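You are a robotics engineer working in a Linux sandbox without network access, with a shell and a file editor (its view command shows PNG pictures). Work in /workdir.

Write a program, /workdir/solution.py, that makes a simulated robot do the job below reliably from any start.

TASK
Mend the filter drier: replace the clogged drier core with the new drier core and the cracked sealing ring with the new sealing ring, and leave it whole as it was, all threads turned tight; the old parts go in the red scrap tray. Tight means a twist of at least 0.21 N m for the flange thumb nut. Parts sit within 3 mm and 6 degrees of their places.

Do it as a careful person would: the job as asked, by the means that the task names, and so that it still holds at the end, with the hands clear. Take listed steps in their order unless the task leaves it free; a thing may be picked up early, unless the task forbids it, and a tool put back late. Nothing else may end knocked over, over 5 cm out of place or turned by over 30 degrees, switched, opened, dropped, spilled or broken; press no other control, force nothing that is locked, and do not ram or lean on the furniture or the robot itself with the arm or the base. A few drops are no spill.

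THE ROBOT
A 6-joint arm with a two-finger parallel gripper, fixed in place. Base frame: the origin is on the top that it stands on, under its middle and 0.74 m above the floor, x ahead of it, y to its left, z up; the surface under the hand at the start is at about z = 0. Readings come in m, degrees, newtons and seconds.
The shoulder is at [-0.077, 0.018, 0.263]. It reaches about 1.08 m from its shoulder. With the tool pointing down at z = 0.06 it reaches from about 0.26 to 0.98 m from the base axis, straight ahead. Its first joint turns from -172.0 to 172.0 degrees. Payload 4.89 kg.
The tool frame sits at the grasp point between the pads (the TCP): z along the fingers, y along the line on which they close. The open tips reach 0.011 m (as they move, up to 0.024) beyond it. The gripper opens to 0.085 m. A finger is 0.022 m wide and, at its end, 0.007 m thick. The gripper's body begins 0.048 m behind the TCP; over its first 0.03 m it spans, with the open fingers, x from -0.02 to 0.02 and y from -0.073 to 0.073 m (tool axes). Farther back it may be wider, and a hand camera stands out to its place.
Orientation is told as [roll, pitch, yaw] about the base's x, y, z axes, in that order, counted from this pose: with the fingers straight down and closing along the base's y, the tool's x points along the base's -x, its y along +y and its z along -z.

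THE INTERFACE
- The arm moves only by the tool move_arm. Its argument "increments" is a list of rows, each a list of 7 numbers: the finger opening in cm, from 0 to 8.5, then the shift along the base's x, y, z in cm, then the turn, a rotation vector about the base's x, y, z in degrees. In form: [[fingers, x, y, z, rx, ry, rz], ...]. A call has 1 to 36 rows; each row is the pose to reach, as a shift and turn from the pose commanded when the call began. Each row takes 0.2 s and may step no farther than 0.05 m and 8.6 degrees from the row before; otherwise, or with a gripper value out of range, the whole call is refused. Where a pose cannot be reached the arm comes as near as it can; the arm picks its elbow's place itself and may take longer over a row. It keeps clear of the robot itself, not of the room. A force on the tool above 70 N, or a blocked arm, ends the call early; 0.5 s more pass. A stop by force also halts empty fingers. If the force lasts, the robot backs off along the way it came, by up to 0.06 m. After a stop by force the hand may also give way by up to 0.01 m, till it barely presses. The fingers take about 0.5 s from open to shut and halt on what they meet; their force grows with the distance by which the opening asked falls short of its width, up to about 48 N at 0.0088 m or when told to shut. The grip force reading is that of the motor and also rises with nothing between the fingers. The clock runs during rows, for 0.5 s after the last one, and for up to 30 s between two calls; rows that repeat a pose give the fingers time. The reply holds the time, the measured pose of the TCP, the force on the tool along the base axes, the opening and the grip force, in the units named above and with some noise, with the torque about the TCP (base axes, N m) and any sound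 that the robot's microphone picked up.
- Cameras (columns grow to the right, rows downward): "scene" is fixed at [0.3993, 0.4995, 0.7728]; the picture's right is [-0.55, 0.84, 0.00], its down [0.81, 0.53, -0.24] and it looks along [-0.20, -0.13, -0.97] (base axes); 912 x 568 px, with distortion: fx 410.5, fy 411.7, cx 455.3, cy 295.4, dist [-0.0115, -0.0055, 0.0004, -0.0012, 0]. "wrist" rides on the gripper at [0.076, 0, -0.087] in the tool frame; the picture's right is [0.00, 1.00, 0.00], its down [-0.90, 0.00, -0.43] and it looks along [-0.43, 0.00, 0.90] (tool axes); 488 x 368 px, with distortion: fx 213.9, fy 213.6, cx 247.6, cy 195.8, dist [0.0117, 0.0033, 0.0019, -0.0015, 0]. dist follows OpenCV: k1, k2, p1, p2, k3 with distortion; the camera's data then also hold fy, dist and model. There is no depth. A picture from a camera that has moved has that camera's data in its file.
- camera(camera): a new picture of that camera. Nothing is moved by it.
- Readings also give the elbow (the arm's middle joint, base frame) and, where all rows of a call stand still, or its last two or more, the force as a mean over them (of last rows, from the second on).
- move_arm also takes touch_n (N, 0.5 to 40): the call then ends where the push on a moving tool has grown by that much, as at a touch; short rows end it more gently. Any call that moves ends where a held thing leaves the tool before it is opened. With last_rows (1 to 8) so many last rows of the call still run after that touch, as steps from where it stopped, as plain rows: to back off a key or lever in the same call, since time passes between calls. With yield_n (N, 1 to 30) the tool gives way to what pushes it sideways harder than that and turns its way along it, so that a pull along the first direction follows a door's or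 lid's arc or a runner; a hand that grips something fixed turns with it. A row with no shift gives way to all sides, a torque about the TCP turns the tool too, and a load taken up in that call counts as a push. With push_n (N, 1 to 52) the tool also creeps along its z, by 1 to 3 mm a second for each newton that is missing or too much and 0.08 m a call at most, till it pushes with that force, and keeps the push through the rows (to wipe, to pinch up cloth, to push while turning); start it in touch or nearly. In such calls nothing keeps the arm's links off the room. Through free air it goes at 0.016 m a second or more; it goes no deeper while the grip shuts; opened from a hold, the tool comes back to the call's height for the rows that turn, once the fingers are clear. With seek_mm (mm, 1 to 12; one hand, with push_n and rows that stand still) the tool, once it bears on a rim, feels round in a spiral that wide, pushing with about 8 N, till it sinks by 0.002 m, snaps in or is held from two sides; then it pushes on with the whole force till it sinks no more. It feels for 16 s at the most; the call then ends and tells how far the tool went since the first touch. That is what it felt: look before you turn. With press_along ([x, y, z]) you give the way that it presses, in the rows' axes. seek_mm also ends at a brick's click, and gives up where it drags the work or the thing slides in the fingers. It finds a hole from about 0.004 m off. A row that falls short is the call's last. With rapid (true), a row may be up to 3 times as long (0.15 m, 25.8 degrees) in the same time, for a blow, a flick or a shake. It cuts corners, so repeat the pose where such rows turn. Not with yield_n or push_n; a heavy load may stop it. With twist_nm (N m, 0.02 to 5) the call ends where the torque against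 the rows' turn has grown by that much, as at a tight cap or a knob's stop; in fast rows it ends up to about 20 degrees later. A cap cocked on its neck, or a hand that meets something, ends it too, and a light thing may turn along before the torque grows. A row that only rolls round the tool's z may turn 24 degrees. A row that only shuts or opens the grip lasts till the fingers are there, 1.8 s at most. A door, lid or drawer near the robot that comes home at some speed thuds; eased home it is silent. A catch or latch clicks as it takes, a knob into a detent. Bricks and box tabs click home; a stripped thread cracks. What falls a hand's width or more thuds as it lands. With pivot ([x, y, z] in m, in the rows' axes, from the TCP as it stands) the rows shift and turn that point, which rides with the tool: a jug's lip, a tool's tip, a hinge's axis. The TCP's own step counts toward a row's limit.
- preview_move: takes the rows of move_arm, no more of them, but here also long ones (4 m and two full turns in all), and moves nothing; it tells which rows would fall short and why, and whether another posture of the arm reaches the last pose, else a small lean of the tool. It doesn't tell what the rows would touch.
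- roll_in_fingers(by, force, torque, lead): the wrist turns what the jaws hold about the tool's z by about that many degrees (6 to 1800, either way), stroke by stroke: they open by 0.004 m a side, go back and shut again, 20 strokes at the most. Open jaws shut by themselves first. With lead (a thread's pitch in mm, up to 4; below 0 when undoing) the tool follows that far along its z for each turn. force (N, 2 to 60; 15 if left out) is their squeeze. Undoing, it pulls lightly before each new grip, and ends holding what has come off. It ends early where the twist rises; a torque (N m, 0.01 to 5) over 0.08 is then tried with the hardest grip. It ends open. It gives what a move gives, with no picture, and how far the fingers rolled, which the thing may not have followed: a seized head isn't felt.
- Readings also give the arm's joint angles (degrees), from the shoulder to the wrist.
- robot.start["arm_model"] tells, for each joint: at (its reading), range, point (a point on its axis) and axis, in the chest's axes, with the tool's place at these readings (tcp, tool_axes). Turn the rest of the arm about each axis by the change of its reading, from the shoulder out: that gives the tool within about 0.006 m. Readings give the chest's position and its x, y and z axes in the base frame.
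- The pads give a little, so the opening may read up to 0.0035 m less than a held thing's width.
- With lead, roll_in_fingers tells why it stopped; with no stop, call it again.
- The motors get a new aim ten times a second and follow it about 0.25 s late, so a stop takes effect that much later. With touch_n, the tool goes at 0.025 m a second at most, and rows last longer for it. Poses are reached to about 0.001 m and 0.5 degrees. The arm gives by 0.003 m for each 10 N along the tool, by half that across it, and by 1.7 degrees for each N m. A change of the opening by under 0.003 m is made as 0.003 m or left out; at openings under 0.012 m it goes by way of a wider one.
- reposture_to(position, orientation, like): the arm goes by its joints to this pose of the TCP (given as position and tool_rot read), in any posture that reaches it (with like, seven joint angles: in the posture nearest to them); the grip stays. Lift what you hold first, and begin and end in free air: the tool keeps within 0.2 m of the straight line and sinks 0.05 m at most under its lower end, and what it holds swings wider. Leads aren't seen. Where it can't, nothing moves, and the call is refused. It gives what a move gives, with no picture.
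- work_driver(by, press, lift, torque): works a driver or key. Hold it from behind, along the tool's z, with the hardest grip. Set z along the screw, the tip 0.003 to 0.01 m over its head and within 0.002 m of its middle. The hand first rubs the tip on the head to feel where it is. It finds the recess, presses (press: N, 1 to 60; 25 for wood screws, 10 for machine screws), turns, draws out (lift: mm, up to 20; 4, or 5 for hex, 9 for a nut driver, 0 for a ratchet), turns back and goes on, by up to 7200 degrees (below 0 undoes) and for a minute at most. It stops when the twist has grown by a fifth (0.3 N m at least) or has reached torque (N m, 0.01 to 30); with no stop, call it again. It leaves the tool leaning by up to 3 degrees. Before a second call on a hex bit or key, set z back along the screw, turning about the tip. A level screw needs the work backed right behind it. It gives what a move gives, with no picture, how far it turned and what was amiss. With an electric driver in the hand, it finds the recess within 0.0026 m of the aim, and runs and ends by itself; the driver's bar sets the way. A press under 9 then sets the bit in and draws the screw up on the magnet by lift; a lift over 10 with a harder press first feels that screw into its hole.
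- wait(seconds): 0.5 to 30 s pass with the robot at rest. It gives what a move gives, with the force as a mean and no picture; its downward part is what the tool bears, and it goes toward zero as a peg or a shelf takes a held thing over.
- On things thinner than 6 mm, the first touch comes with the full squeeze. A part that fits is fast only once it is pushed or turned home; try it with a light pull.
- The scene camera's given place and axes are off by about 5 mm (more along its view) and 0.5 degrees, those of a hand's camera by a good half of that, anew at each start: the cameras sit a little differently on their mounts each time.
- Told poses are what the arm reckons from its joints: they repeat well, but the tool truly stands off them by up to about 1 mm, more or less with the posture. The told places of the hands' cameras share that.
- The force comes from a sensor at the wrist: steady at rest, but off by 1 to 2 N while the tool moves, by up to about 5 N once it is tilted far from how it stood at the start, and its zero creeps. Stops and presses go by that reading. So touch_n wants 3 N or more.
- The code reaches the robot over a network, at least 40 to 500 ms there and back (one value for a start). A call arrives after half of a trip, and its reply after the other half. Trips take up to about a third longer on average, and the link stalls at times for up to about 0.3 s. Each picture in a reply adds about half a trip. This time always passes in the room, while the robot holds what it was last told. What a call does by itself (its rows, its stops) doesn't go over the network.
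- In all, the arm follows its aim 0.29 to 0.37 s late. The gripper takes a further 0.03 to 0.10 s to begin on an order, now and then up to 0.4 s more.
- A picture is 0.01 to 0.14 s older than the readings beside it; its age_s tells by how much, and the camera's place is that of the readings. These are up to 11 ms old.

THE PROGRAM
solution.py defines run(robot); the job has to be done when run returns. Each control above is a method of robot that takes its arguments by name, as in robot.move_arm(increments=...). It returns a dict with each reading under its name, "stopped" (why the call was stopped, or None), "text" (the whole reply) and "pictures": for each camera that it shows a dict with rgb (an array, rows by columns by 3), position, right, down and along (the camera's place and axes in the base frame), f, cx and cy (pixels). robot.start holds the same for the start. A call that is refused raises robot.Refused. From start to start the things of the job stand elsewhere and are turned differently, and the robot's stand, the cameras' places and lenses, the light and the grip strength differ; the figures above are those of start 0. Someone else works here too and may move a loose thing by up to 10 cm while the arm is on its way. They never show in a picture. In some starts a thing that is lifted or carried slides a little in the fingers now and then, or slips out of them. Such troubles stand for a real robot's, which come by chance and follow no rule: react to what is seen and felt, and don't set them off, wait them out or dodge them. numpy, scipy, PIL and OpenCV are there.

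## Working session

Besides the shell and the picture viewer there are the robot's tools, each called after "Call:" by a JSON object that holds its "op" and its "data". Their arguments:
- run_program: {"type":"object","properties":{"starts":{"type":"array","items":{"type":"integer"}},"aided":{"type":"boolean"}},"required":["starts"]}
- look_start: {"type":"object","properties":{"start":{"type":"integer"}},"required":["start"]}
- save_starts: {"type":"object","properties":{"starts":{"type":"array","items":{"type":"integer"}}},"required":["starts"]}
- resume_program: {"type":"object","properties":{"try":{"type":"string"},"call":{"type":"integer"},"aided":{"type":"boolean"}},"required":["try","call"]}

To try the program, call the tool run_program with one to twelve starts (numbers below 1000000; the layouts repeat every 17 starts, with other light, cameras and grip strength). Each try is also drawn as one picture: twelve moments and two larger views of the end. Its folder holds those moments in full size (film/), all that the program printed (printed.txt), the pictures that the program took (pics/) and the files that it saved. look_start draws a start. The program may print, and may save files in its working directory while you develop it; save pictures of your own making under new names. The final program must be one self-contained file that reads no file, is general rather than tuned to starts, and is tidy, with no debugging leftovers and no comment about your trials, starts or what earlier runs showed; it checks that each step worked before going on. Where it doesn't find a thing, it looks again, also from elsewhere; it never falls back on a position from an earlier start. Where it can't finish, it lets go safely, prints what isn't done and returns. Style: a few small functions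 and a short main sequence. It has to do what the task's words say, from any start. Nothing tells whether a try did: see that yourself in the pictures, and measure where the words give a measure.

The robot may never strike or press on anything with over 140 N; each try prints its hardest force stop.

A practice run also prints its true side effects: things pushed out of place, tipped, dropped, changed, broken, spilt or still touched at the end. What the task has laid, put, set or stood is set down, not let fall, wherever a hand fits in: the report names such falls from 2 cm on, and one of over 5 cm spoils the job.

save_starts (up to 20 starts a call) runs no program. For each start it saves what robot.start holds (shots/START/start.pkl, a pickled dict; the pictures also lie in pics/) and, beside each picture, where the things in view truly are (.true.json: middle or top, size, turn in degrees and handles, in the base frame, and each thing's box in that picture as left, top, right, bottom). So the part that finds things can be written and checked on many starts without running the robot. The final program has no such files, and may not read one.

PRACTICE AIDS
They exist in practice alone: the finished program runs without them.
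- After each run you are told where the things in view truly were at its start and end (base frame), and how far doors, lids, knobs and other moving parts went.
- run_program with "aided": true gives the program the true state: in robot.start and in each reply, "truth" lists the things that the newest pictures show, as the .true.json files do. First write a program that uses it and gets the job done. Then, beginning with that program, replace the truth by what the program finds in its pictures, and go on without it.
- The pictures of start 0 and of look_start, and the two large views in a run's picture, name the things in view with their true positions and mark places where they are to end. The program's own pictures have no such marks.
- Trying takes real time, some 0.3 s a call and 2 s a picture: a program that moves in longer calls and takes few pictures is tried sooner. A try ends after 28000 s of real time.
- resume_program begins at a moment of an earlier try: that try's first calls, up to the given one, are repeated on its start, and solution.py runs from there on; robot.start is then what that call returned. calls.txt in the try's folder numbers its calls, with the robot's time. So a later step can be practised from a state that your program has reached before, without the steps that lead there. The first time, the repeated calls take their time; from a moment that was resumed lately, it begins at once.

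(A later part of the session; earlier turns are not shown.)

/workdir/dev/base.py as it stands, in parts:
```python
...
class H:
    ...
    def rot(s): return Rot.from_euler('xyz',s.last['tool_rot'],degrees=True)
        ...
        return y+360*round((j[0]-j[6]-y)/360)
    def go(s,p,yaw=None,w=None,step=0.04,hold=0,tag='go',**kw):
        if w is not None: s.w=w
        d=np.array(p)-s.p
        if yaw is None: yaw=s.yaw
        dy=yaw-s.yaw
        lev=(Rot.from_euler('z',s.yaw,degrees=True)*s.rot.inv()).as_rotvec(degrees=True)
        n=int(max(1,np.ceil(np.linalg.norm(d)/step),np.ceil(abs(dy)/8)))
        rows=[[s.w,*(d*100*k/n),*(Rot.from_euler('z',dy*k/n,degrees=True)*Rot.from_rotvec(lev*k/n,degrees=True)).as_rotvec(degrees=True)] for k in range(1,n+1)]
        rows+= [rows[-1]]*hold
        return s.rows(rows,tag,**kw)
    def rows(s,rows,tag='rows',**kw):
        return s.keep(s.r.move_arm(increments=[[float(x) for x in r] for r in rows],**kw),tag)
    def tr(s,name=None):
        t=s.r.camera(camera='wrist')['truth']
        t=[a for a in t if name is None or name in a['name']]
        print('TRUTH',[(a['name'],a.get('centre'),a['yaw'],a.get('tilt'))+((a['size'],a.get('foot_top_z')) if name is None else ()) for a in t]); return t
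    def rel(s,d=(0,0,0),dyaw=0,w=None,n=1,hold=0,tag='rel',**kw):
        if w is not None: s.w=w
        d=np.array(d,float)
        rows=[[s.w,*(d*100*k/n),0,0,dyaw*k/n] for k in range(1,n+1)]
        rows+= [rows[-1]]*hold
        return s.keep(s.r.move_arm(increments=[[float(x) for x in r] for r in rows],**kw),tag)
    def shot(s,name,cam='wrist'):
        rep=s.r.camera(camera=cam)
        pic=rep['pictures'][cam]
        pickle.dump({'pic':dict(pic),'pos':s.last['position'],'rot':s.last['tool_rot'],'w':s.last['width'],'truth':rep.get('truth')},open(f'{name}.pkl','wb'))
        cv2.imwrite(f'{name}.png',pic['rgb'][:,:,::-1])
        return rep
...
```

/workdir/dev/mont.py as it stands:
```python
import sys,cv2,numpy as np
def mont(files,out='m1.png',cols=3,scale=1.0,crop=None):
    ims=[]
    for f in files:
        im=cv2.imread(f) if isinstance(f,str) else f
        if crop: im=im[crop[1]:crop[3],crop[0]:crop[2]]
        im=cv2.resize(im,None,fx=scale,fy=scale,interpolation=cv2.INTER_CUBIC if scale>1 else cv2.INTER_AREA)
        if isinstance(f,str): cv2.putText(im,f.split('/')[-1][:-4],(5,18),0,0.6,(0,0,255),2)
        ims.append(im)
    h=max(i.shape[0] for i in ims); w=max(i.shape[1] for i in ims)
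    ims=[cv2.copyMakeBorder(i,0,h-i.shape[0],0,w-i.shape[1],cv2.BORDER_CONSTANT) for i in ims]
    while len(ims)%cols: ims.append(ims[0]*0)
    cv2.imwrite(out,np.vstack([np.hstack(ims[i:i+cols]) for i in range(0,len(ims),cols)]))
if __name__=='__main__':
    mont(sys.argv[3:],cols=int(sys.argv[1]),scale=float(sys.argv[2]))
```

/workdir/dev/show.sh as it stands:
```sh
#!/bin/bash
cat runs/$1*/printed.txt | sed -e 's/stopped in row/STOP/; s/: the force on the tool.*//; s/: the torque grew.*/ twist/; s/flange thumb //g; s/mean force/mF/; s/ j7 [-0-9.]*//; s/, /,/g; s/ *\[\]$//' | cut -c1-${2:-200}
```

View /workdir/m1.png

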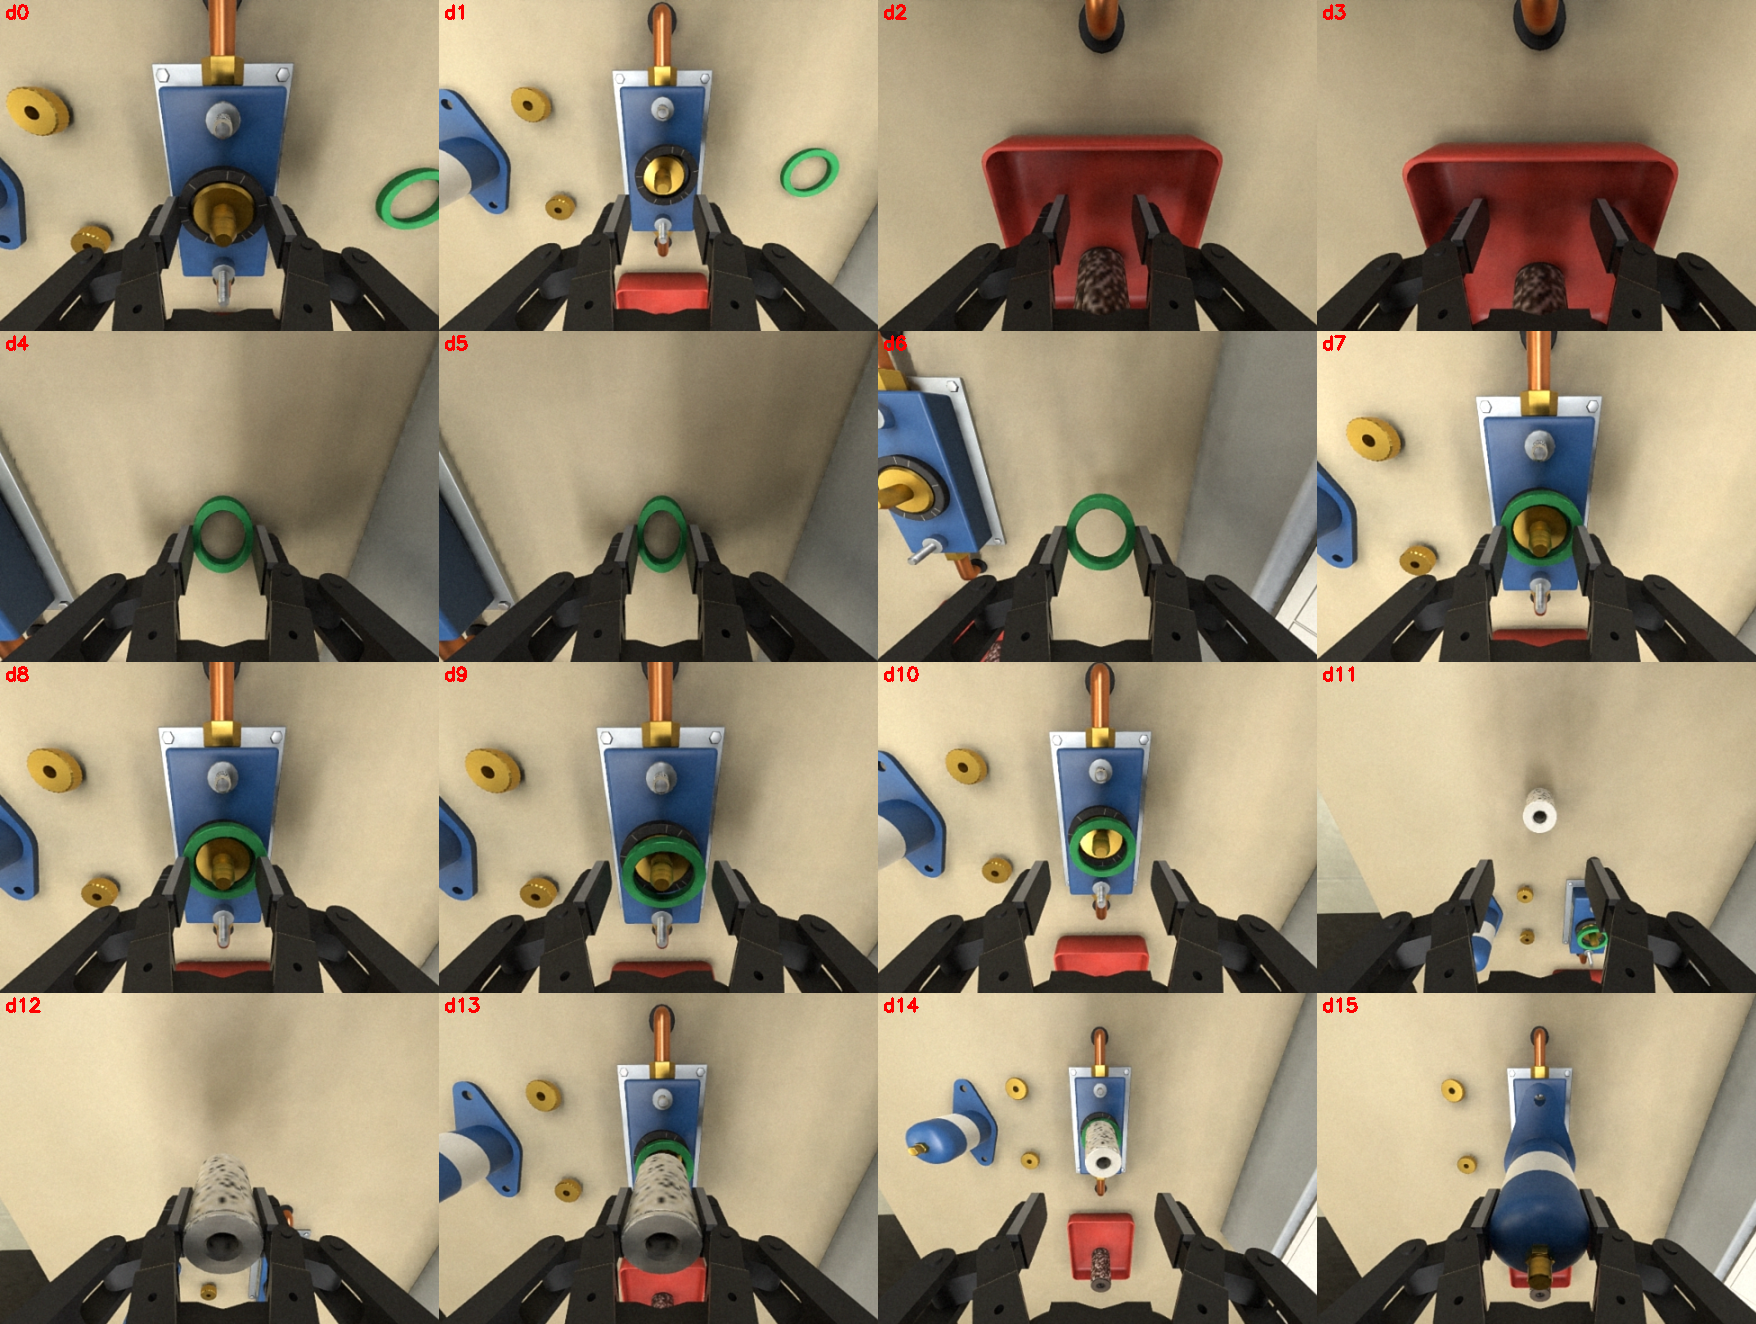

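```bash
cd /workdir; cat > dev/e7.py <<'EOF'
def run(robot):
    h=H(robot)
    c=np.array([.17,.59,0]); yaw=90; u=np.array([0,1.,0]); v=np.array([1.,0,0])
    h.go(c+0.07*Z,w=6.5)
    h.go(c+0.056*Z,touch_n=3,step=0.003)
    h.rel(w=0,hold=3)
    h.rel((0,0,0.016),n=4,hold=2); h.tr('cracked')
    for k in range(8):
        h.rel((0,0,0.005),hold=2); h.tr('cracked')
        if k in(2,4,7): h.shot('d%d'%k)
    p=c+0.22*u
    h.go(p+0.11*Z,step=0.02); h.tr('cracked')
    h.go(p+0.04*Z,step=0.02); h.shot('d8')
    h.go(p+0.015*Z,touch_n=3,step=0.003)
    h.rel(w=6.5,hold=2); h.shot('d9')
    h.go(p+0.12*Z); h.tr('ring')
    p=np.array([0.009,0.607,0])+0.0235*v
    h.go(p+0.12*Z,w=2.4)
    h.go(p+0.04*Z)
    h.go(p+0.0275*Z,touch_n=3,step=0.003); h.shot('d10')
    h.rel(w=0,hold=3); h.shot('d11'); h.tr('new s')
    h.go(p+0.11*Z); h.shot('d12'); h.tr('new s')
    p=c+0.0235*v
    h.go(p+0.11*Z)
    h.go(p+0.08*Z); h.shot('d13'); h.tr('new s')
    h.go(p+0.056*Z,touch_n=3,step=0.002); h.shot('d14'); h.tr('ring')
    h.rel(w=1.6,hold=3); h.tr('ring')
    h.go(p+0.11*Z); h.shot('d15')
EOF
cat dev/base.py dev/e7.py > solution.py
```

```text
(no output)
```

Call:
{"op": "resume_program", "data": {"try": "006_start0", "call": 310, "aided": true}}

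```text
start 0: the program ran to its end; ended at 963 s after 54 calls; force stops 0; side effects: none; picture: runs/008_start0/film.png
truly, at the start (base frame, m): new drier core middle [0.262, 0.361, 0.038], turned 111.0 degrees; new sealing ring middle [0.019, 0.611, 0.004], turned 176.0 degrees; drier shell middle [0.17, 0.59, 0.103], turned 90.0 degrees; flange thumb nut middle [0.17, 0.534, 0.058], turned 90.0 degrees; flange thumb nut middle [0.17, 0.646, 0.058], turned 90.0 degrees; scrap top [0.17, 0.85, 0.004], turned 90.0 degrees; drier leaflet middle [-0.194, 0.59, 0.243], turned 90.0 degrees
truly, at the end (base frame, m): new drier core middle [0.262, 0.361, 0.038], turned 111.0 degrees; new sealing ring middle [0.171, 0.591, 0.048], turned 176.0 degrees; drier shell middle [0.37, 0.59, 0.059], turned 90.0 degrees; flange thumb nut middle [0.29, 0.534, 0.008], turned -78.0 degrees; flange thumb nut middle [0.29, 0.647, 0.008], turned 90.0 degrees; clogged drier core middle [0.171, 0.881, 0.042], turned 90.0 degrees; cracked sealing ring middle [0.17, 0.59, 0.04], turned 86.0 degrees; scrap top [0.17, 0.85, 0.004], turned 90.0 degrees; red scrap tray middle [0.17, 0.85, 0.015], turned 90.0 degrees; drier leaflet middle [-0.194, 0.59, 0.243], turned 90.0 degrees
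]
go t 929.2 [0.1698, 0.81, 0.0396] [0.0, 0.0, 89.7] F [0.7, -0.6, -0.1] T [0.08, 0.1, -0.01] w 0.0 38.0 j7 -16.8    []
go t 932.2 [0.1699, 0.8102, 0.0272] [0.0, -0.1, 89.7] F [0.6, -0.1, 0.5] T [0.05, 0.09, 0.01] w 0.0 37.3 j7 -16.8    ['stopped in row 7: the force on the tool changed by as much as was asked; the commanded pose now lies on the ro']
rel t 934.3 [0.1699, 0.81, 0.0275] [0.0, 0.0, 89.7] F [0.2, -0.1, -0.3] T [0.0, 0.05, 0.01] w 0.0651 0.0 j7 -16.8    ['mean force: [0.23, -0.21, 0.06]']
go t 936.6 [0.17, 0.8098, 0.1194] [0.0, -0.1, 89.7] F [0.1, -0.2, -1.0] T [0.03, 0.04, -0.03] w 0.0651 0.1 j7 -16.8    []
TRUTH [('cracked sealing ring', [0.17, 0.59, 0.04], 86.0, 0)]
go t 939.8 [0.0322, 0.6073, 0.1199] [-0.1, -0.2, 89.7] F [0.6, 0.1, -0.6] T [-0.01, 0.12, -0.01] w 0.024 0.0 j7 -9.8    []
go t 941.2 [0.0328, 0.6068, 0.0396] [0.0, 0.1, 89.7] F [0.2, 0.0, -0.3] T [-0.02, 0.03, 0.01] w 0.024 0.0 j7 -9.9    []
go t 943.3 [0.0325, 0.6068, 0.0278] [0.0, 0.0, 89.7] F [0.2, -0.3, -0.5] T [0.02, 0.05, 0.0] w 0.024 0.0 j7 -9.8    []
rel t 946.0 [0.0325, 0.6069, 0.028] [0.0, 0.0, 89.7] F [0.6, -0.5, -0.3] T [0.05, 0.1, -0.01] w 0.0097 47.3 j7 -9.8    ['mean force: [0.58, -0.3, -0.36]']
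TRUTH [('new sealing ring', [0.01, 0.607, 0.004], 177.0, 0)]
go t 949.0 [0.0321, 0.607, 0.1102] [0.0, 0.0, 89.7] F [0.3, -0.5, -0.9] T [0.06, 0.06, -0.03] w 0.0097 47.8 j7 -9.8    []
TRUTH [('new sealing ring', [0.01, 0.607, 0.086], 177.0, 0)]
go t 952.4 [0.1942, 0.5895, 0.1094] [0.0, 0.0, 89.7] F [0.2, -0.2, -0.9] T [0.0, 0.03, -0.01] w 0.0097 47.9 j7 -25.3    []
go t 953.7 [0.193, 0.5905, 0.0807] [0.0, 0.0, 89.7] F [1.1, 0.2, 0.2] T [0.02, 0.07, 0.0] w 0.0097 47.4 j7 -25.2    []
TRUTH [('new sealing ring', [0.17, 0.591, 0.057], 177.0, 0)]
go t 956.5 [0.1937, 0.5905, 0.079] [0.0, 0.0, 89.7] F [1.6, -0.3, -0.6] T [0.04, 0.03, 0.01] w 0.0097 47.8 j7 -25.2    ['stopped in row 3: the force on the tool changed by as much as was asked; the commanded pose now lies on the ro']
TRUTH [('new sealing ring', [0.171, 0.591, 0.055], 177.0, 0), ('cracked sealing ring', [0.17, 0.59, 0.04], 86.0, 0)]
rel t 959.9 [0.1941, 0.5905, 0.0797] [-0.1, 0.0, 89.7] F [3.0, -1.2, -0.3] T [0.03, 0.04, 0.02] w 0.0165 0.0 j7 -25.2    ['mean force: [2.77, -0.96, -0.34]']
TRUTH [('new sealing ring', [0.171, 0.591, 0.048], 176.0, 0), ('cracked sealing ring', [0.17, 0.59, 0.04], 86.0, 0)]
go t 961.8 [0.1923, 0.5901, 0.1097] [0.0, 0.0, 89.7] F [0.7, -0.6, -0.9] T [0.08, 0.11, 0.0] w 0.0165 0.1 j7 -25.1    []
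```

```bash
cd /workdir; dev/show.sh 008 | grep -v '^go.*[0-9]$' | sed 's/ T \[[^]]*\]//; s/ \[[-0-9.,]*\] F/ F/; s/sealing //g'; d=runs/008_start0; python3 dev/mont.py 4 0.9 $d/d{2,4,7,8,9,10,11,12,13,14,15}.png
```

```text
rel t 899.4 [0.1699,0.5903,0.0564] F [0.6,-0.3,-0.3] w 0.0556 47.6    ['mF: [0.68,-0.31,-0.06]']
rel t 901.6 [0.1696,0.5905,0.0726] F [0.2,-0.4,-0.8] w 0.0556 47.8    ['mF: [0.21,-0.23,-0.74]']
TRUTH [('cracked ring',[0.17,0.59,0.056],93.0,0)]
rel t 904.0 [0.1697,0.5903,0.0776] F [0.1,-0.1,-0.6] w 0.0556 47.8    ['mF: [0.21,-0.18,-0.77]']
TRUTH [('cracked ring',[0.17,0.59,0.061],93.0,0)]
rel t 906.3 [0.1698,0.5903,0.0824] F [0.4,0.2,-1.2] w 0.0556 47.3    ['mF: [0.3,-0.13,-0.94]']
TRUTH [('cracked ring',[0.17,0.59,0.066],93.0,0)]
rel t 909.2 [0.1696,0.5903,0.0869] F [0.3,-0.1,-0.6] w 0.0529 48.4    ['mF: [0.37,-0.18,-0.55]']
TRUTH [('cracked ring',[0.17,0.59,0.069],92.0,0)]
rel t 912.1 [0.1698,0.5908,0.0936] F [0.2,0.7,-0.2] w 0.0 37.0    ['mF: [0.4,-0.13,-0.32]','STOP 3: the held thing left the tool; the commanded pose is now the mea
TRUTH [('cracked ring',[0.171,0.59,0.044],86.0,9)]
rel t 914.4 [0.1696,0.5908,0.0987] F [0.0,-0.2,-0.6] w 0.0 38.2    ['mF: [0.01,-0.16,-0.65]']
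TRUTH [('cracked ring',[0.17,0.59,0.04],86.0,0)]
rel t 917.4 [0.1697,0.5906,0.1035] F [0.1,-0.4,-0.8] w 0.0 38.3    ['mF: [0.2,-0.2,-0.74]']
TRUTH [('cracked ring',[0.17,0.59,0.04],86.0,0)]
rel t 919.7 [0.1695,0.5906,0.109] F [-0.1,-0.3,-1.0] w 0.0 38.7    ['mF: [0.02,-0.23,-0.82]']
TRUTH [('cracked ring',[0.17,0.59,0.04],86.0,0)]
rel t 922.0 [0.1696,0.5905,0.1137] F [0.2,-0.5,-0.5] w 0.0 38.3    ['mF: [0.15,-0.49,-0.73]']
TRUTH [('cracked ring',[0.17,0.59,0.04],86.0,0)]
TRUTH [('cracked ring',[0.17,0.59,0.04],86.0,0)]
rel t 934.3 [0.1699,0.81,0.0275] F [0.2,-0.1,-0.3] w 0.0651 0.0    ['mF: [0.23,-0.21,0.06]']
TRUTH [('cracked ring',[0.17,0.59,0.04],86.0,0)]
rel t 946.0 [0.0325,0.6069,0.028] F [0.6,-0.5,-0.3] w 0.0097 47.3    ['mF: [0.58,-0.3,-0.36]']
TRUTH [('new ring',[0.01,0.607,0.004],177.0,0)]
TRUTH [('new ring',[0.01,0.607,0.086],177.0,0)]
TRUTH [('new ring',[0.17,0.591,0.057],177.0,0)]
TRUTH [('new ring',[0.171,0.591,0.055],177.0,0),('cracked ring',[0.17,0.59,0.04],86.0,0)]
rel t 959.9 [0.1941,0.5905,0.0797] F [3.0,-1.2,-0.3] w 0.0165 0.0    ['mF: [2.77,-0.96,-0.34]']
TRUTH [('new ring',[0.171,0.591,0.048],176.0,0),('cracked ring',[0.17,0.59,0.04],86.0,0)]
```

View /workdir/m1.png

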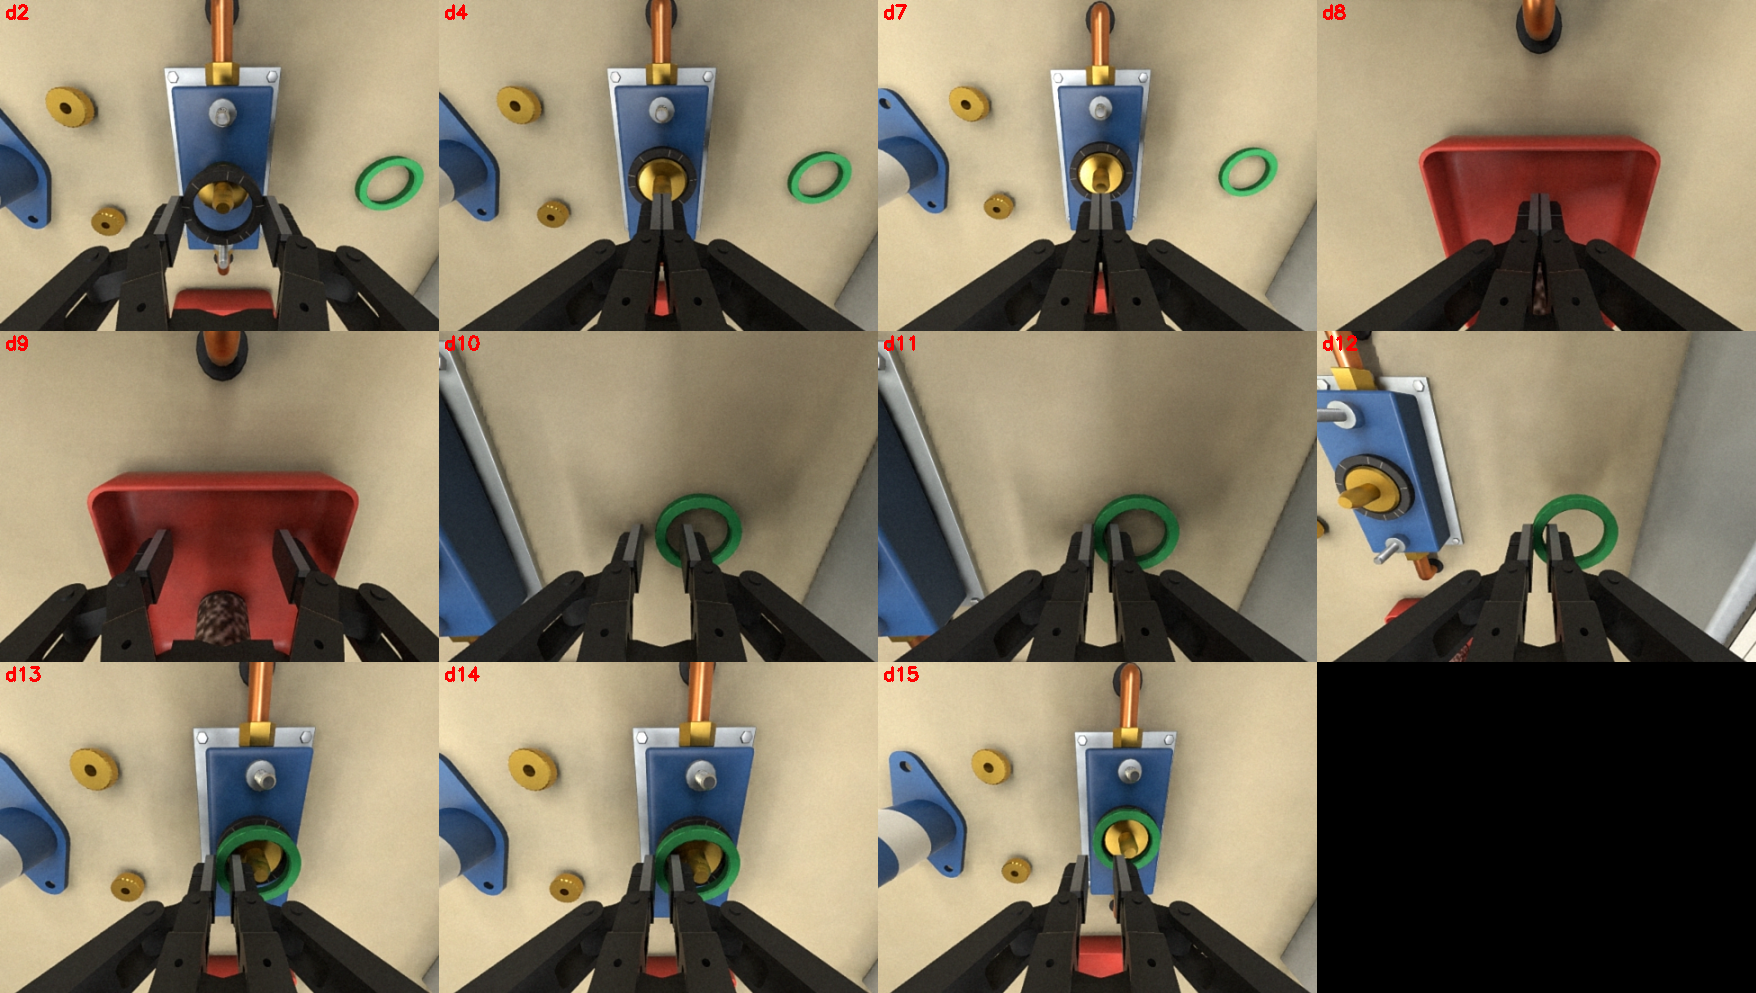

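```bash
cd /workdir; python3 - <<'EOF'
s=open('dev/base.py').read()
s=s.replace("def go(s,p,yaw=None,w=None,step=0.04,hold=0,tag='go',**kw):","def go(s,p,yaw=None,w=None,step=0.04,hold=0,tag='go',lean=(0,0,0),**kw):")
s=s.replace("lev=(Rot.from_euler('z',s.yaw,degrees=True)*s.rot.inv()).as_rotvec(degrees=True)","lev=(Rot.from_euler('z',-dy,degrees=True)*Rot.from_rotvec(lean,degrees=True)*Rot.from_euler('z',yaw,degrees=True)*s.rot.inv()).as_rotvec(degrees=True)")
s=s.replace("np.ceil(abs(dy)/8)))","np.ceil(np.hypot(dy,np.linalg.norm(lev))/8)))")
open('dev/base.py','w').write(s)
EOF
cat > dev/e8.py <<'EOF'
def run(robot):
    h=H(robot)
    c=np.array([.17,.59,0]); yaw=90; u=np.array([0,1.,0]); v=np.array([1.,0,0])
    h.go(c+0.07*Z,w=6.5)
    h.go(c+0.057*Z,touch_n=3,step=0.003)
    h.rel(w=0,hold=3)
    h.rel((0,0,0.011),n=3)
    h.rel(0.013*v,n=3)
    h.rel((0,0,-0.005),n=3,touch_n=3); h.tr('cracked')
    h.rel(w=6.5,hold=3); h.tr('cracked'); h.shot('d0')
    h.go(c+0.013*v+0.11*Z); h.shot('d1'); t=h.tr('cracked')[0]
    a=t['tilt']; lean=np.cross(Z,v)*a; R=Rot.from_rotvec(lean,degrees=True); nz=R.apply(Z); nv=R.apply(v)
    g=np.array(t['centre'])+0.0235*nv+0.022*nz
    h.go(g+0.04*nz,w=2.0,lean=lean,yaw=90)
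    h.go(g,touch_n=3,step=0.003,lean=lean,yaw=90); h.shot('d2')
    h.rel(w=0,hold=3); h.tr('cracked'); h.shot('d3')
    h.rel((0,0,0.045),n=5); h.tr('cracked')
    p=c+0.22*u+0.0235*v
    h.go(p+0.11*Z,yaw=90); h.tr('cracked')
    h.go(p+0.04*Z); h.shot('d4')
    h.go(p+0.015*Z,touch_n=3,step=0.003)
    h.rel(w=2,hold=2); h.shot('d5')
    h.go(p+0.12*Z); h.tr('ring')
    p=np.array([0.009,0.607,0])+0.0235*v
    h.go(p+0.12*Z,w=2.0)
    h.go(p+0.04*Z)
    h.go(p+0.028*Z,touch_n=3,step=0.003)
    h.rel(w=0,hold=3)
    h.go(p+0.11*Z)
    p=c+0.0225*v
    h.go(p+0.11*Z)
    h.go(p+0.09*Z); h.shot('d6'); h.tr('new s')
    h.go(p+0.081*Z,touch_n=3,step=0.002); h.shot('d7'); h.tr('ring')
    h.rel(w=1.4,hold=3); h.tr('ring')
    h.go(p+0.11*Z); h.shot('d8')
    # is it stiff on the spigot?
    h.go(c+0.11*Z,w=6.5); h.go(c+0.058*Z,touch_n=3,step=0.01); h.rel(w=4.8,hold=2); h.rel(w=6.5,hold=2); h.tr('ring')
    # core
    p=np.array([0.262,0.361,0])
    h.go(c+0.2*Z,w=6)
    h.go(p+0.2*Z)
    h.go(p+0.056*Z)
    h.rel(w=0,hold=3)
    h.go(p+0.15*Z)
    h.go(c+0.15*Z)
    h.go(c+0.135*Z)
    h.go(c+0.09*Z,touch_n=4,step=0.003); h.tr('core')
    h.rel(w=6,hold=2); h.tr('core')
    h.go(c+0.23*Z,w=7); h.shot('d9')
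    p=c+0.2*v
    h.go(p+0.23*Z)
    h.go(p+0.081*Z); h.rel(w=0,hold=3)
    h.go(p+0.215*Z); h.go(c+0.215*Z)
    r=h.go(c+0.12*Z,touch_n=4,step=0.003); h.tr('shell'); h.shot('d10')
    if r['position'][2]>0.13: return
    h.rel(w=7,hold=2); h.tr('shell')
    h.go(c+0.22*Z,w=4)
    p=np.array([0.29,0.534,0]); n=c-0.056*u
    h.go(p+0.22*Z); h.go(p+0.04*Z); h.go(p+0.027*Z); h.rel(w=0,hold=2)
    h.go(p+0.11*Z); h.go(n+0.11*Z,yaw=yaw+22);  h.go(n+0.097*Z,yaw=yaw+22); h.shot('d11')
    h.go(n+0.08*Z,touch_n=4,step=0.002); h.tr('nut')
    for k in range(3):
        h.rows([[0,0,0,0,0,0,0]]+[[0,0,0,0,0,0,-45*a/3] for a in (1,2,3,3)],twist_nm=0.15); h.w=0; h.tr('nut')
        h.rel(w=3.6,hold=1); h.go(n+0.087*Z,yaw=yaw+22)
EOF
cat dev/base.py dev/e8.py > solution.py
```

```text
(no output)
```

Call:
{"op": "resume_program", "data": {"try": "006_start0", "call": 310, "aided": true}}

```text
start 0: the program ran to its end; ended at 1049 s after 97 calls; force stops 2, the hardest at 132 N; side effects: none; picture: runs/009_start0/film.png
truly, at the start (base frame, m): new drier core middle [0.262, 0.361, 0.038], turned 111.0 degrees; new sealing ring middle [0.019, 0.611, 0.004], turned 176.0 degrees; drier shell middle [0.17, 0.59, 0.103], turned 90.0 degrees; flange thumb nut middle [0.17, 0.534, 0.058], turned 90.0 degrees; flange thumb nut middle [0.17, 0.646, 0.058], turned 90.0 degrees; scrap top [0.17, 0.85, 0.004], turned 90.0 degrees; drier leaflet middle [-0.194, 0.59, 0.243], turned 90.0 degrees
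truly, at the end (base frame, m): new drier core middle [0.17, 0.59, 0.084], turned 111.0 degrees; new sealing ring middle [0.169, 0.59, 0.04], turned 169.0 degrees; drier shell middle [0.282, 0.445, 0.029], turned 58.0 degrees; flange thumb nut middle [0.292, 0.534, 0.008], turned -81.0 degrees; flange thumb nut middle [0.29, 0.647, 0.008], turned 90.0 degrees; clogged drier core middle [0.171, 0.88, 0.042], turned 90.0 degrees; cracked sealing ring middle [0.171, 0.811, 0.008], turned 93.0 degrees; scrap top [0.17, 0.85, 0.004], turned 90.0 degrees; red scrap tray middle [0.17, 0.85, 0.015], turned 90.0 degrees; drier leaflet middle [-0.194, 0.59, 0.243], turned 90.0 degrees
] T [0.05, 0.01, 0.01] w 0.0 38.7 j7 -47.9    ['stops so far: 2, the hardest at 132 N']
go t 1028.4 [0.1699, 0.5335, 0.0896] [-0.1, 0.2, 112.1] F [0.3, -0.4, 0.1] T [0.02, 0.06, 0.0] w 0.0 38.7 j7 -47.9    ['stops so far: 2, the hardest at 132 N', 'stopped in row 6: the force on the tool changed by as much as was asked; the commanded pose now lies on the ro']
TRUTH [('flange thumb nut', [0.292, 0.534, 0.008], -81.0, 0), ('flange thumb nut', [0.29, 0.647, 0.008], 90.0, 0)]
rows t 1031.1 [0.1699, 0.5335, 0.0896] [-0.1, -0.2, 66.9] F [0.9, -0.5, -0.1] T [0.05, 0.14, -0.01] w 0.0 38.5 j7 -2.7    ['stops so far: 2, the hardest at 132 N']
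TRUTH [('flange thumb nut', [0.292, 0.534, 0.008], -81.0, 0), ('flange thumb nut', [0.29, 0.647, 0.008], 90.0, 0)]
rel t 1033.5 [0.1699, 0.5335, 0.0896] [-0.1, -0.2, 67.0] F [0.8, 0.1, -0.2] T [-0.05, 0.11, -0.01] w 0.0359 0.1 j7 -2.8    ['mean force: [0.92, -0.16, 0.02]', 'stops so far: 2, the hardest at 132 N']
go t 1035.7 [0.1701, 0.5337, 0.0871] [0.1, -0.1, 111.9] F [0.0, -0.1, -0.2] T [0.0, 0.01, 0.0] w 0.0359 0.0 j7 -47.9    ['stops so far: 2, the hardest at 132 N']
rows t 1038.2 [0.1705, 0.5351, 0.0896] [0.1, 0.0, 67.1] F [0.4, -2.2, 7.5] T [0.0, 0.04, 0.01] w 0.0 38.1 j7 -3.0    ['stops so far: 2, the hardest at 132 N']
TRUTH [('flange thumb nut', [0.292, 0.534, 0.008], -81.0, 0), ('flange thumb nut', [0.29, 0.647, 0.008], 90.0, 0)]
rel t 1041.0 [0.1705, 0.5351, 0.0896] [0.1, 0.0, 67.1] F [0.1, -0.6, -0.6] T [0.07, 0.02, -0.01] w 0.0359 0.0 j7 -3.1    ['mean force: [0.17, -0.48, -0.45]', 'stops so far: 2, the hardest at 132 N']
go t 1043.2 [0.1689, 0.533, 0.0839] [0.2, 0.0, 111.9] F [0.7, -0.5, -0.2] T [0.07, 0.11, -0.02] w 0.0359 0.0 j7 -47.8    ['stops so far: 2, the hardest at 132 N']
rows t 1045.1 [0.1697, 0.5333, 0.0845] [0.1, 0.0, 109.5] F [0.4, -0.2, -0.5] T [0.03, 0.04, -0.36] w 0.0076 47.5 j7 -45.4    ['stops so far: 2, the hardest at 132 N', 'stopped in row 3: the torque grew by the amount asked; the commanded pose is now the measured one']
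TRUTH [('flange thumb nut', [0.292, 0.534, 0.008], -81.0, 0), ('flange thumb nut', [0.29, 0.647, 0.008], 90.0, 0)]
rel t 1047.4 [0.1697, 0.5333, 0.0844] [0.1, 0.0, 110.3] F [0.2, -0.4, -0.4] T [0.03, 0.04, -0.01] w 0.0359 0.1 j7 -46.2    ['mean force: [0.21, -0.58, -0.43]', 'stops so far: 2, the hardest at 132 N']
go t 1048.7 [0.1706, 0.5336, 0.0872] [0.1, 0.0, 111.8] F [0.1, -0.5, -0.8] T [0.06, 0.02, 0.0] w 0.0359 0.0 j7 -47.7    ['stops so far: 2, the hardest at 132 N']
```

```bash
cd /workdir; dev/show.sh 009 | grep -v '^go.*[0-9]$' | sed 's/ T \[[^,]*,[^,]*,/ Tz[/; s/ \[[-0-9.,]*\] F/ F/; s/sealing //g; s/\[.mF.*//'; d=runs/009_start0; python3 dev/mont.py 4 0.9 $d/d{0,1,2,3,4,5,6,7,8,9,10,11}.png
```

```text
rel t 899.4 [0.1699,0.5904,0.0571] F [0.6,-0.3,-0.3] Tz[0.0] w 0.0556 47.6    
rel t 901.0 [0.1699,0.5906,0.0682] F [0.7,-0.2,-1.0] Tz[-0.01] w 0.0556 48.2
rel t 902.7 [0.1833,0.5907,0.068] F [0.3,-0.2,-0.1] Tz[0.0] w 0.0556 47.6
rel t 904.3 [0.183,0.5908,0.0673] F [0.6,-0.7,0.4] Tz[-0.02] w 0.0556 47.3    ['STOP 3
TRUTH [('cracked ring',[0.184,0.59,0.05],93.0,0)]
rel t 907.0 [0.183,0.5909,0.0672] F [0.5,-0.8,-0.1] Tz[-0.02] w 0.0656 0.1    
TRUTH [('cracked ring',[0.181,0.59,0.046],94.0,15)]
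TRUTH [('cracked ring',[0.181,0.59,0.046],94.0,15)]
rel t 920.0 [0.2102,0.59,0.0635] F [0.4,0.1,-0.1] Tz[0.0] w 0.0097 47.6    
TRUTH [('cracked ring',[0.182,0.591,0.047],93.0,16)]
rel t 923.4 [0.2099,0.5898,0.108] F [0.1,0.0,-1.2] Tz[-0.03] w 0.0097 48.1
TRUTH [('cracked ring',[0.182,0.59,0.091],93.0,16)]
TRUTH [('cracked ring',[0.171,0.811,0.087],93.0,2)]
rel t 932.9 [0.1938,0.8101,0.032] F [0.3,-0.2,-0.3] Tz[-0.01] w 0.0197 0.0    
TRUTH [('cracked ring',[0.171,0.811,0.008],93.0,0)]
rel t 943.7 [0.0331,0.6074,0.0281] F [0.3,-0.6,0.0] Tz[-0.01] w 0.0097 48.0    
TRUTH [('new ring',[0.17,0.59,0.066],177.0,0)]
TRUTH [('new ring',[0.17,0.591,0.058],177.0,0),('cracked ring',[0.171,0.811,0.008],93.0,0)]
rel t 955.3 [0.1925,0.5905,0.0816] F [2.4,-0.4,-0.2] Tz[0.01] w 0.0143 0.2    
TRUTH [('new ring',[0.17,0.59,0.04],175.0,0),('cracked ring',[0.171,0.811,0.008],93.0,0)]
rel t 964.8 [0.1699,0.59,0.0587] F [0.6,-0.5,2.6] Tz[0.01] w 0.0559 33.2    
rel t 966.6 [0.1698,0.5899,0.0584] F [0.4,-0.3,-0.4] Tz[0.02] w 0.0648 0.2    
TRUTH [('new ring',[0.17,0.59,0.04],175.0,0),('cracked ring',[0.171,0.811,0.008],93.0,0)]
rel t 975.6 [0.2617,0.3609,0.0562] F [0.6,0.1,-0.5] Tz[0.01] w 0.04 47.5    
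TRUTH [('new drier core',[0.17,0.59,0.084],111.0,0),('clogged drier core',[0.171,0.88,0.042],90.0,0)]
rel t 987.1 [0.1702,0.59,0.1019] F [0.0,-0.4,-0.5] Tz[-0.02] w 0.0599 0.1    
TRUTH [('new drier core',[0.17,0.59,0.084],111.0,0),('clogged drier core',[0.171,0.88,0.042],90.0,0)]
rel t 996.6 [0.3701,0.5898,0.0817] F [0.4,0.3,-0.3] Tz[-0.04] w 0.0513 47.1    
TRUTH [('drier shell',[0.171,0.59,0.104],90.0,0)]
rel t 1011.2 [0.1708,0.5899,0.1261] F [0.1,-0.6,-0.5] Tz[0.0] w 0.0705 0.1    
TRUTH [('drier shell',[0.171,0.59,0.103],90.0,0)]
rel t 1020.6 [0.2911,0.5377,0.0698] F [1.0,0.4,-2.2] Tz[-0.07] w 0.0505 47.2    
go t 1022.1 [0.2898,0.5331,0.109] F [0.8,-0.3,-5.3] Tz[-0.01] w 0.0505 46.9    ['stops so far: 2,the hardest at 132 N']
go t 1024.3 [0.1698,0.5347,0.1101] F [-0.2,0.0,-0.5] Tz[-0.01] w 0.0 34.8    ['stops so far: 2,the hardest at 132 N','STOP 3: the held thing left the tool; the commanded p
go t 1025.6 [0.1704,0.5339,0.097] F [0.1,-0.4,-0.4] Tz[0.01] w 0.0 38.7    ['stops so far: 2,the hardest at 132 N']
TRUTH [('nut',[0.292,0.534,0.008],-81.0,0),('nut',[0.29,0.647,0.008],90.0,0)]
rows t 1031.1 [0.1699,0.5335,0.0896] F [0.9,-0.5,-0.1] Tz[-0.01] w 0.0 38.5    ['stops so far: 2,the hardest at 132 N']
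TRUTH [('nut',[0.292,0.534,0.008],-81.0,0),('nut',[0.29,0.647,0.008],90.0,0)]
rel t 1033.5 [0.1699,0.5335,0.0896] F [0.8,0.1,-0.2] Tz[-0.01] w 0.0359 0.1    
go t 1035.7 [0.1701,0.5337,0.0871] F [0.0,-0.1,-0.2] Tz[0.0] w 0.0359 0.0    ['stops so far: 2,the hardest at 132 N']
rows t 1038.2 [0.1705,0.5351,0.0896] F [0.4,-2.2,7.5] Tz[0.01] w 0.0 38.1    ['stops so far: 2,the hardest at 132 N']
TRUTH [('nut',[0.292,0.534,0.008],-81.0,0),('nut',[0.29,0.647,0.008],90.0,0)]
rel t 1041.0 [0.1705,0.5351,0.0896] F [0.1,-0.6,-0.6] Tz[-0.01] w 0.0359 0.0    
go t 1043.2 [0.1689,0.533,0.0839] F [0.7,-0.5,-0.2] Tz[-0.02] w 0.0359 0.0    ['stops so far: 2,the hardest at 132 N']
rows t 1045.1 [0.1697,0.5333,0.0845] F [0.4,-0.2,-0.5] Tz[-0.36] w 0.0076 47.5    ['stops so far: 2,the hardest at 132 N','STOP 3 twist
TRUTH [('nut',[0.292,0.534,0.008],-81.0,0),('nut',[0.29,0.647,0.008],90.0,0)]
rel t 1047.4 [0.1697,0.5333,0.0844] F [0.2,-0.4,-0.4] Tz[-0.01] w 0.0359 0.1    
go t 1048.7 [0.1706,0.5336,0.0872] F [0.1,-0.5,-0.8] Tz[0.0] w 0.0359 0.0    ['stops so far: 2,the hardest at 132 N']
```

View /workdir/m1.png

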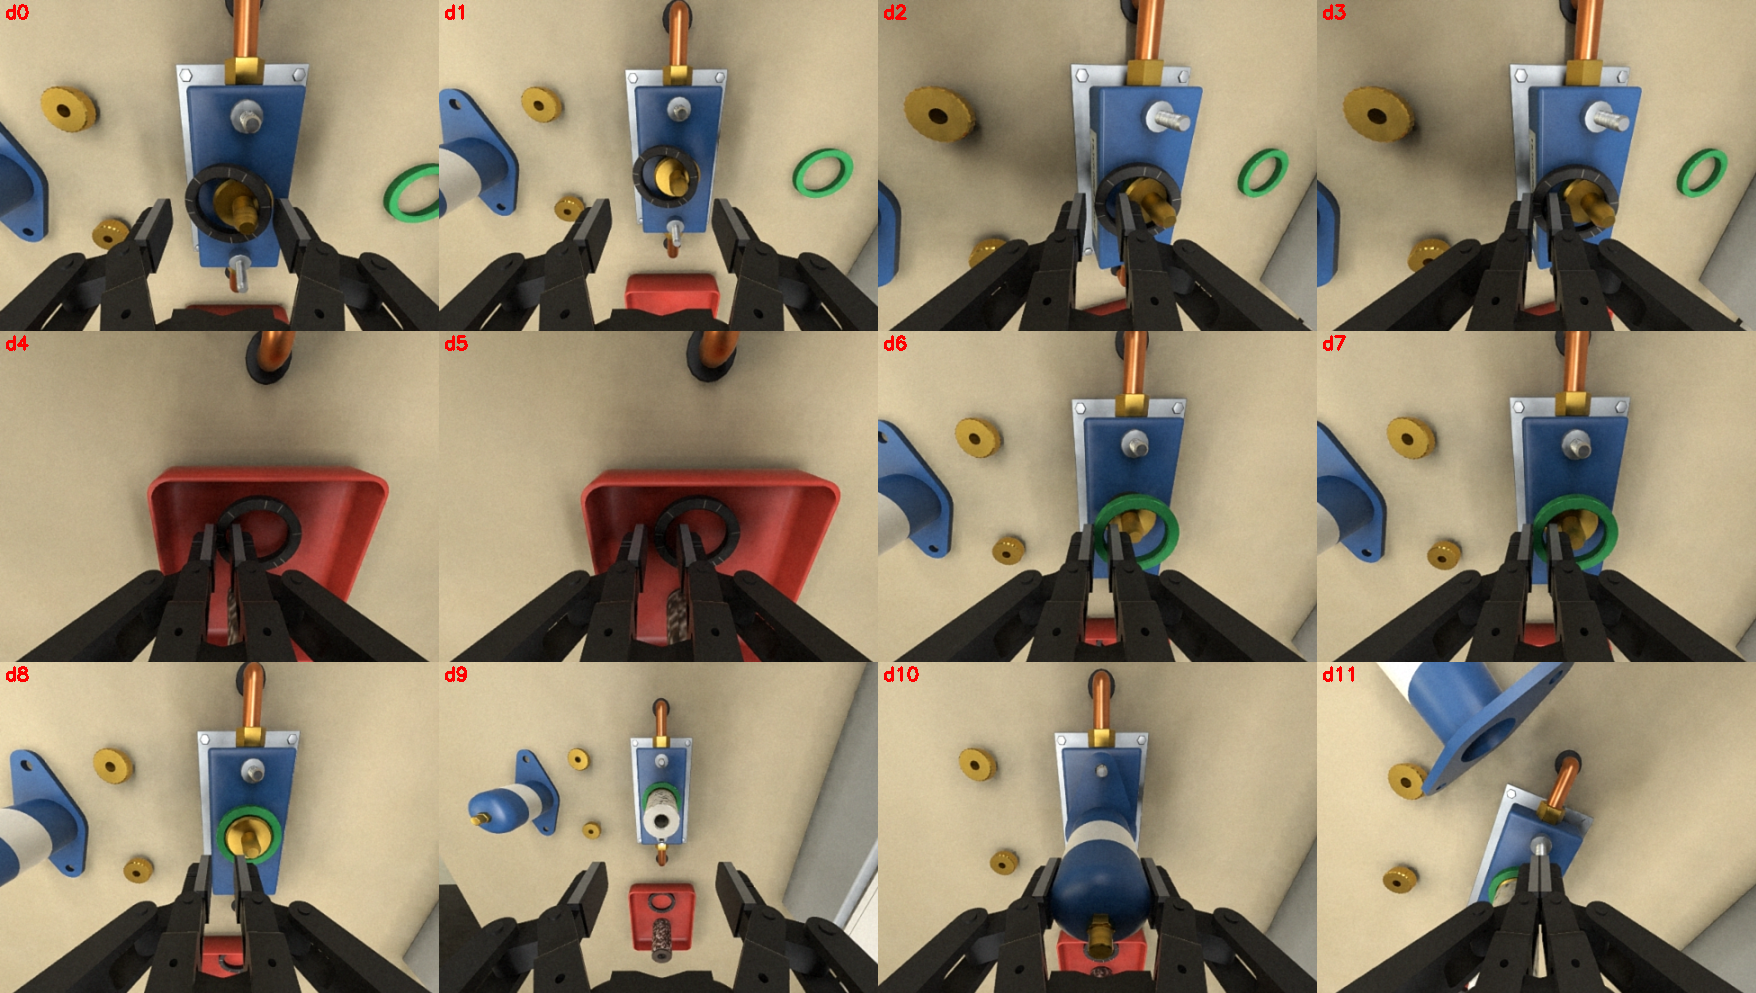

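```bash
cd /workdir; grep -E ' 101[01]\.' runs/009_start0/calls.txt; cat > dev/e9.py <<'EOF'
def run(robot):
    h=H(robot)
    c=np.array([.17,.59,0]); yaw=90; u=np.array([0,1.,0]); v=np.array([1.,0,0])
    h.go(c+0.22*Z,w=7)
    p=np.array([0.29,0.534,0]); n=c-0.056*u
    h.go(p+0.22*Z,w=4); h.go(p+0.04*Z); h.go(p+0.027*Z); h.rel(w=0,hold=2)
    h.go(p+0.11*Z); h.go(n+0.11*Z,yaw=yaw+33);  h.go(n+0.097*Z,yaw=yaw+33); h.shot('d11')
    h.go(n+0.08*Z,touch_n=4,step=0.002,tag='seat'); h.tr('nut')
    tot=0
    for k in range(45):
        r=h.rows([[0,0,0,0,0,0,0]]+[[0,0,0,0,0,0,-67.5*a/5] for a in (1,2,3,4,5,5)],twist_nm=0.12); h.w=0
        if k<4 or k%6==0 or r['stopped']: h.tr('nut')
        if r['stopped'] and k>20: break
        tot+=67.5
        z=0.088-min(0.007,tot/360*0.00125)
        h.rel(w=3.6); h.go(n+z*Z,yaw=yaw+33,tag='back')
    h.rel(w=3.6); h.go(n+0.081*Z,yaw=yaw+20,tag='back'); h.rel(w=0,hold=1)
    for k in range(14):
        r=h.rel(dyaw=-2,hold=2,tag='inch')
        if k%2: h.tr('nut')
        if abs(r['ft_torque'][2])>0.45: break
    h.rel(w=3.6); h.tr('nut')
EOF
cat dev/base.py dev/e9.py > solution.py
```

```text
383 1011.2 s move_arm
384 1011.6 s camera
```

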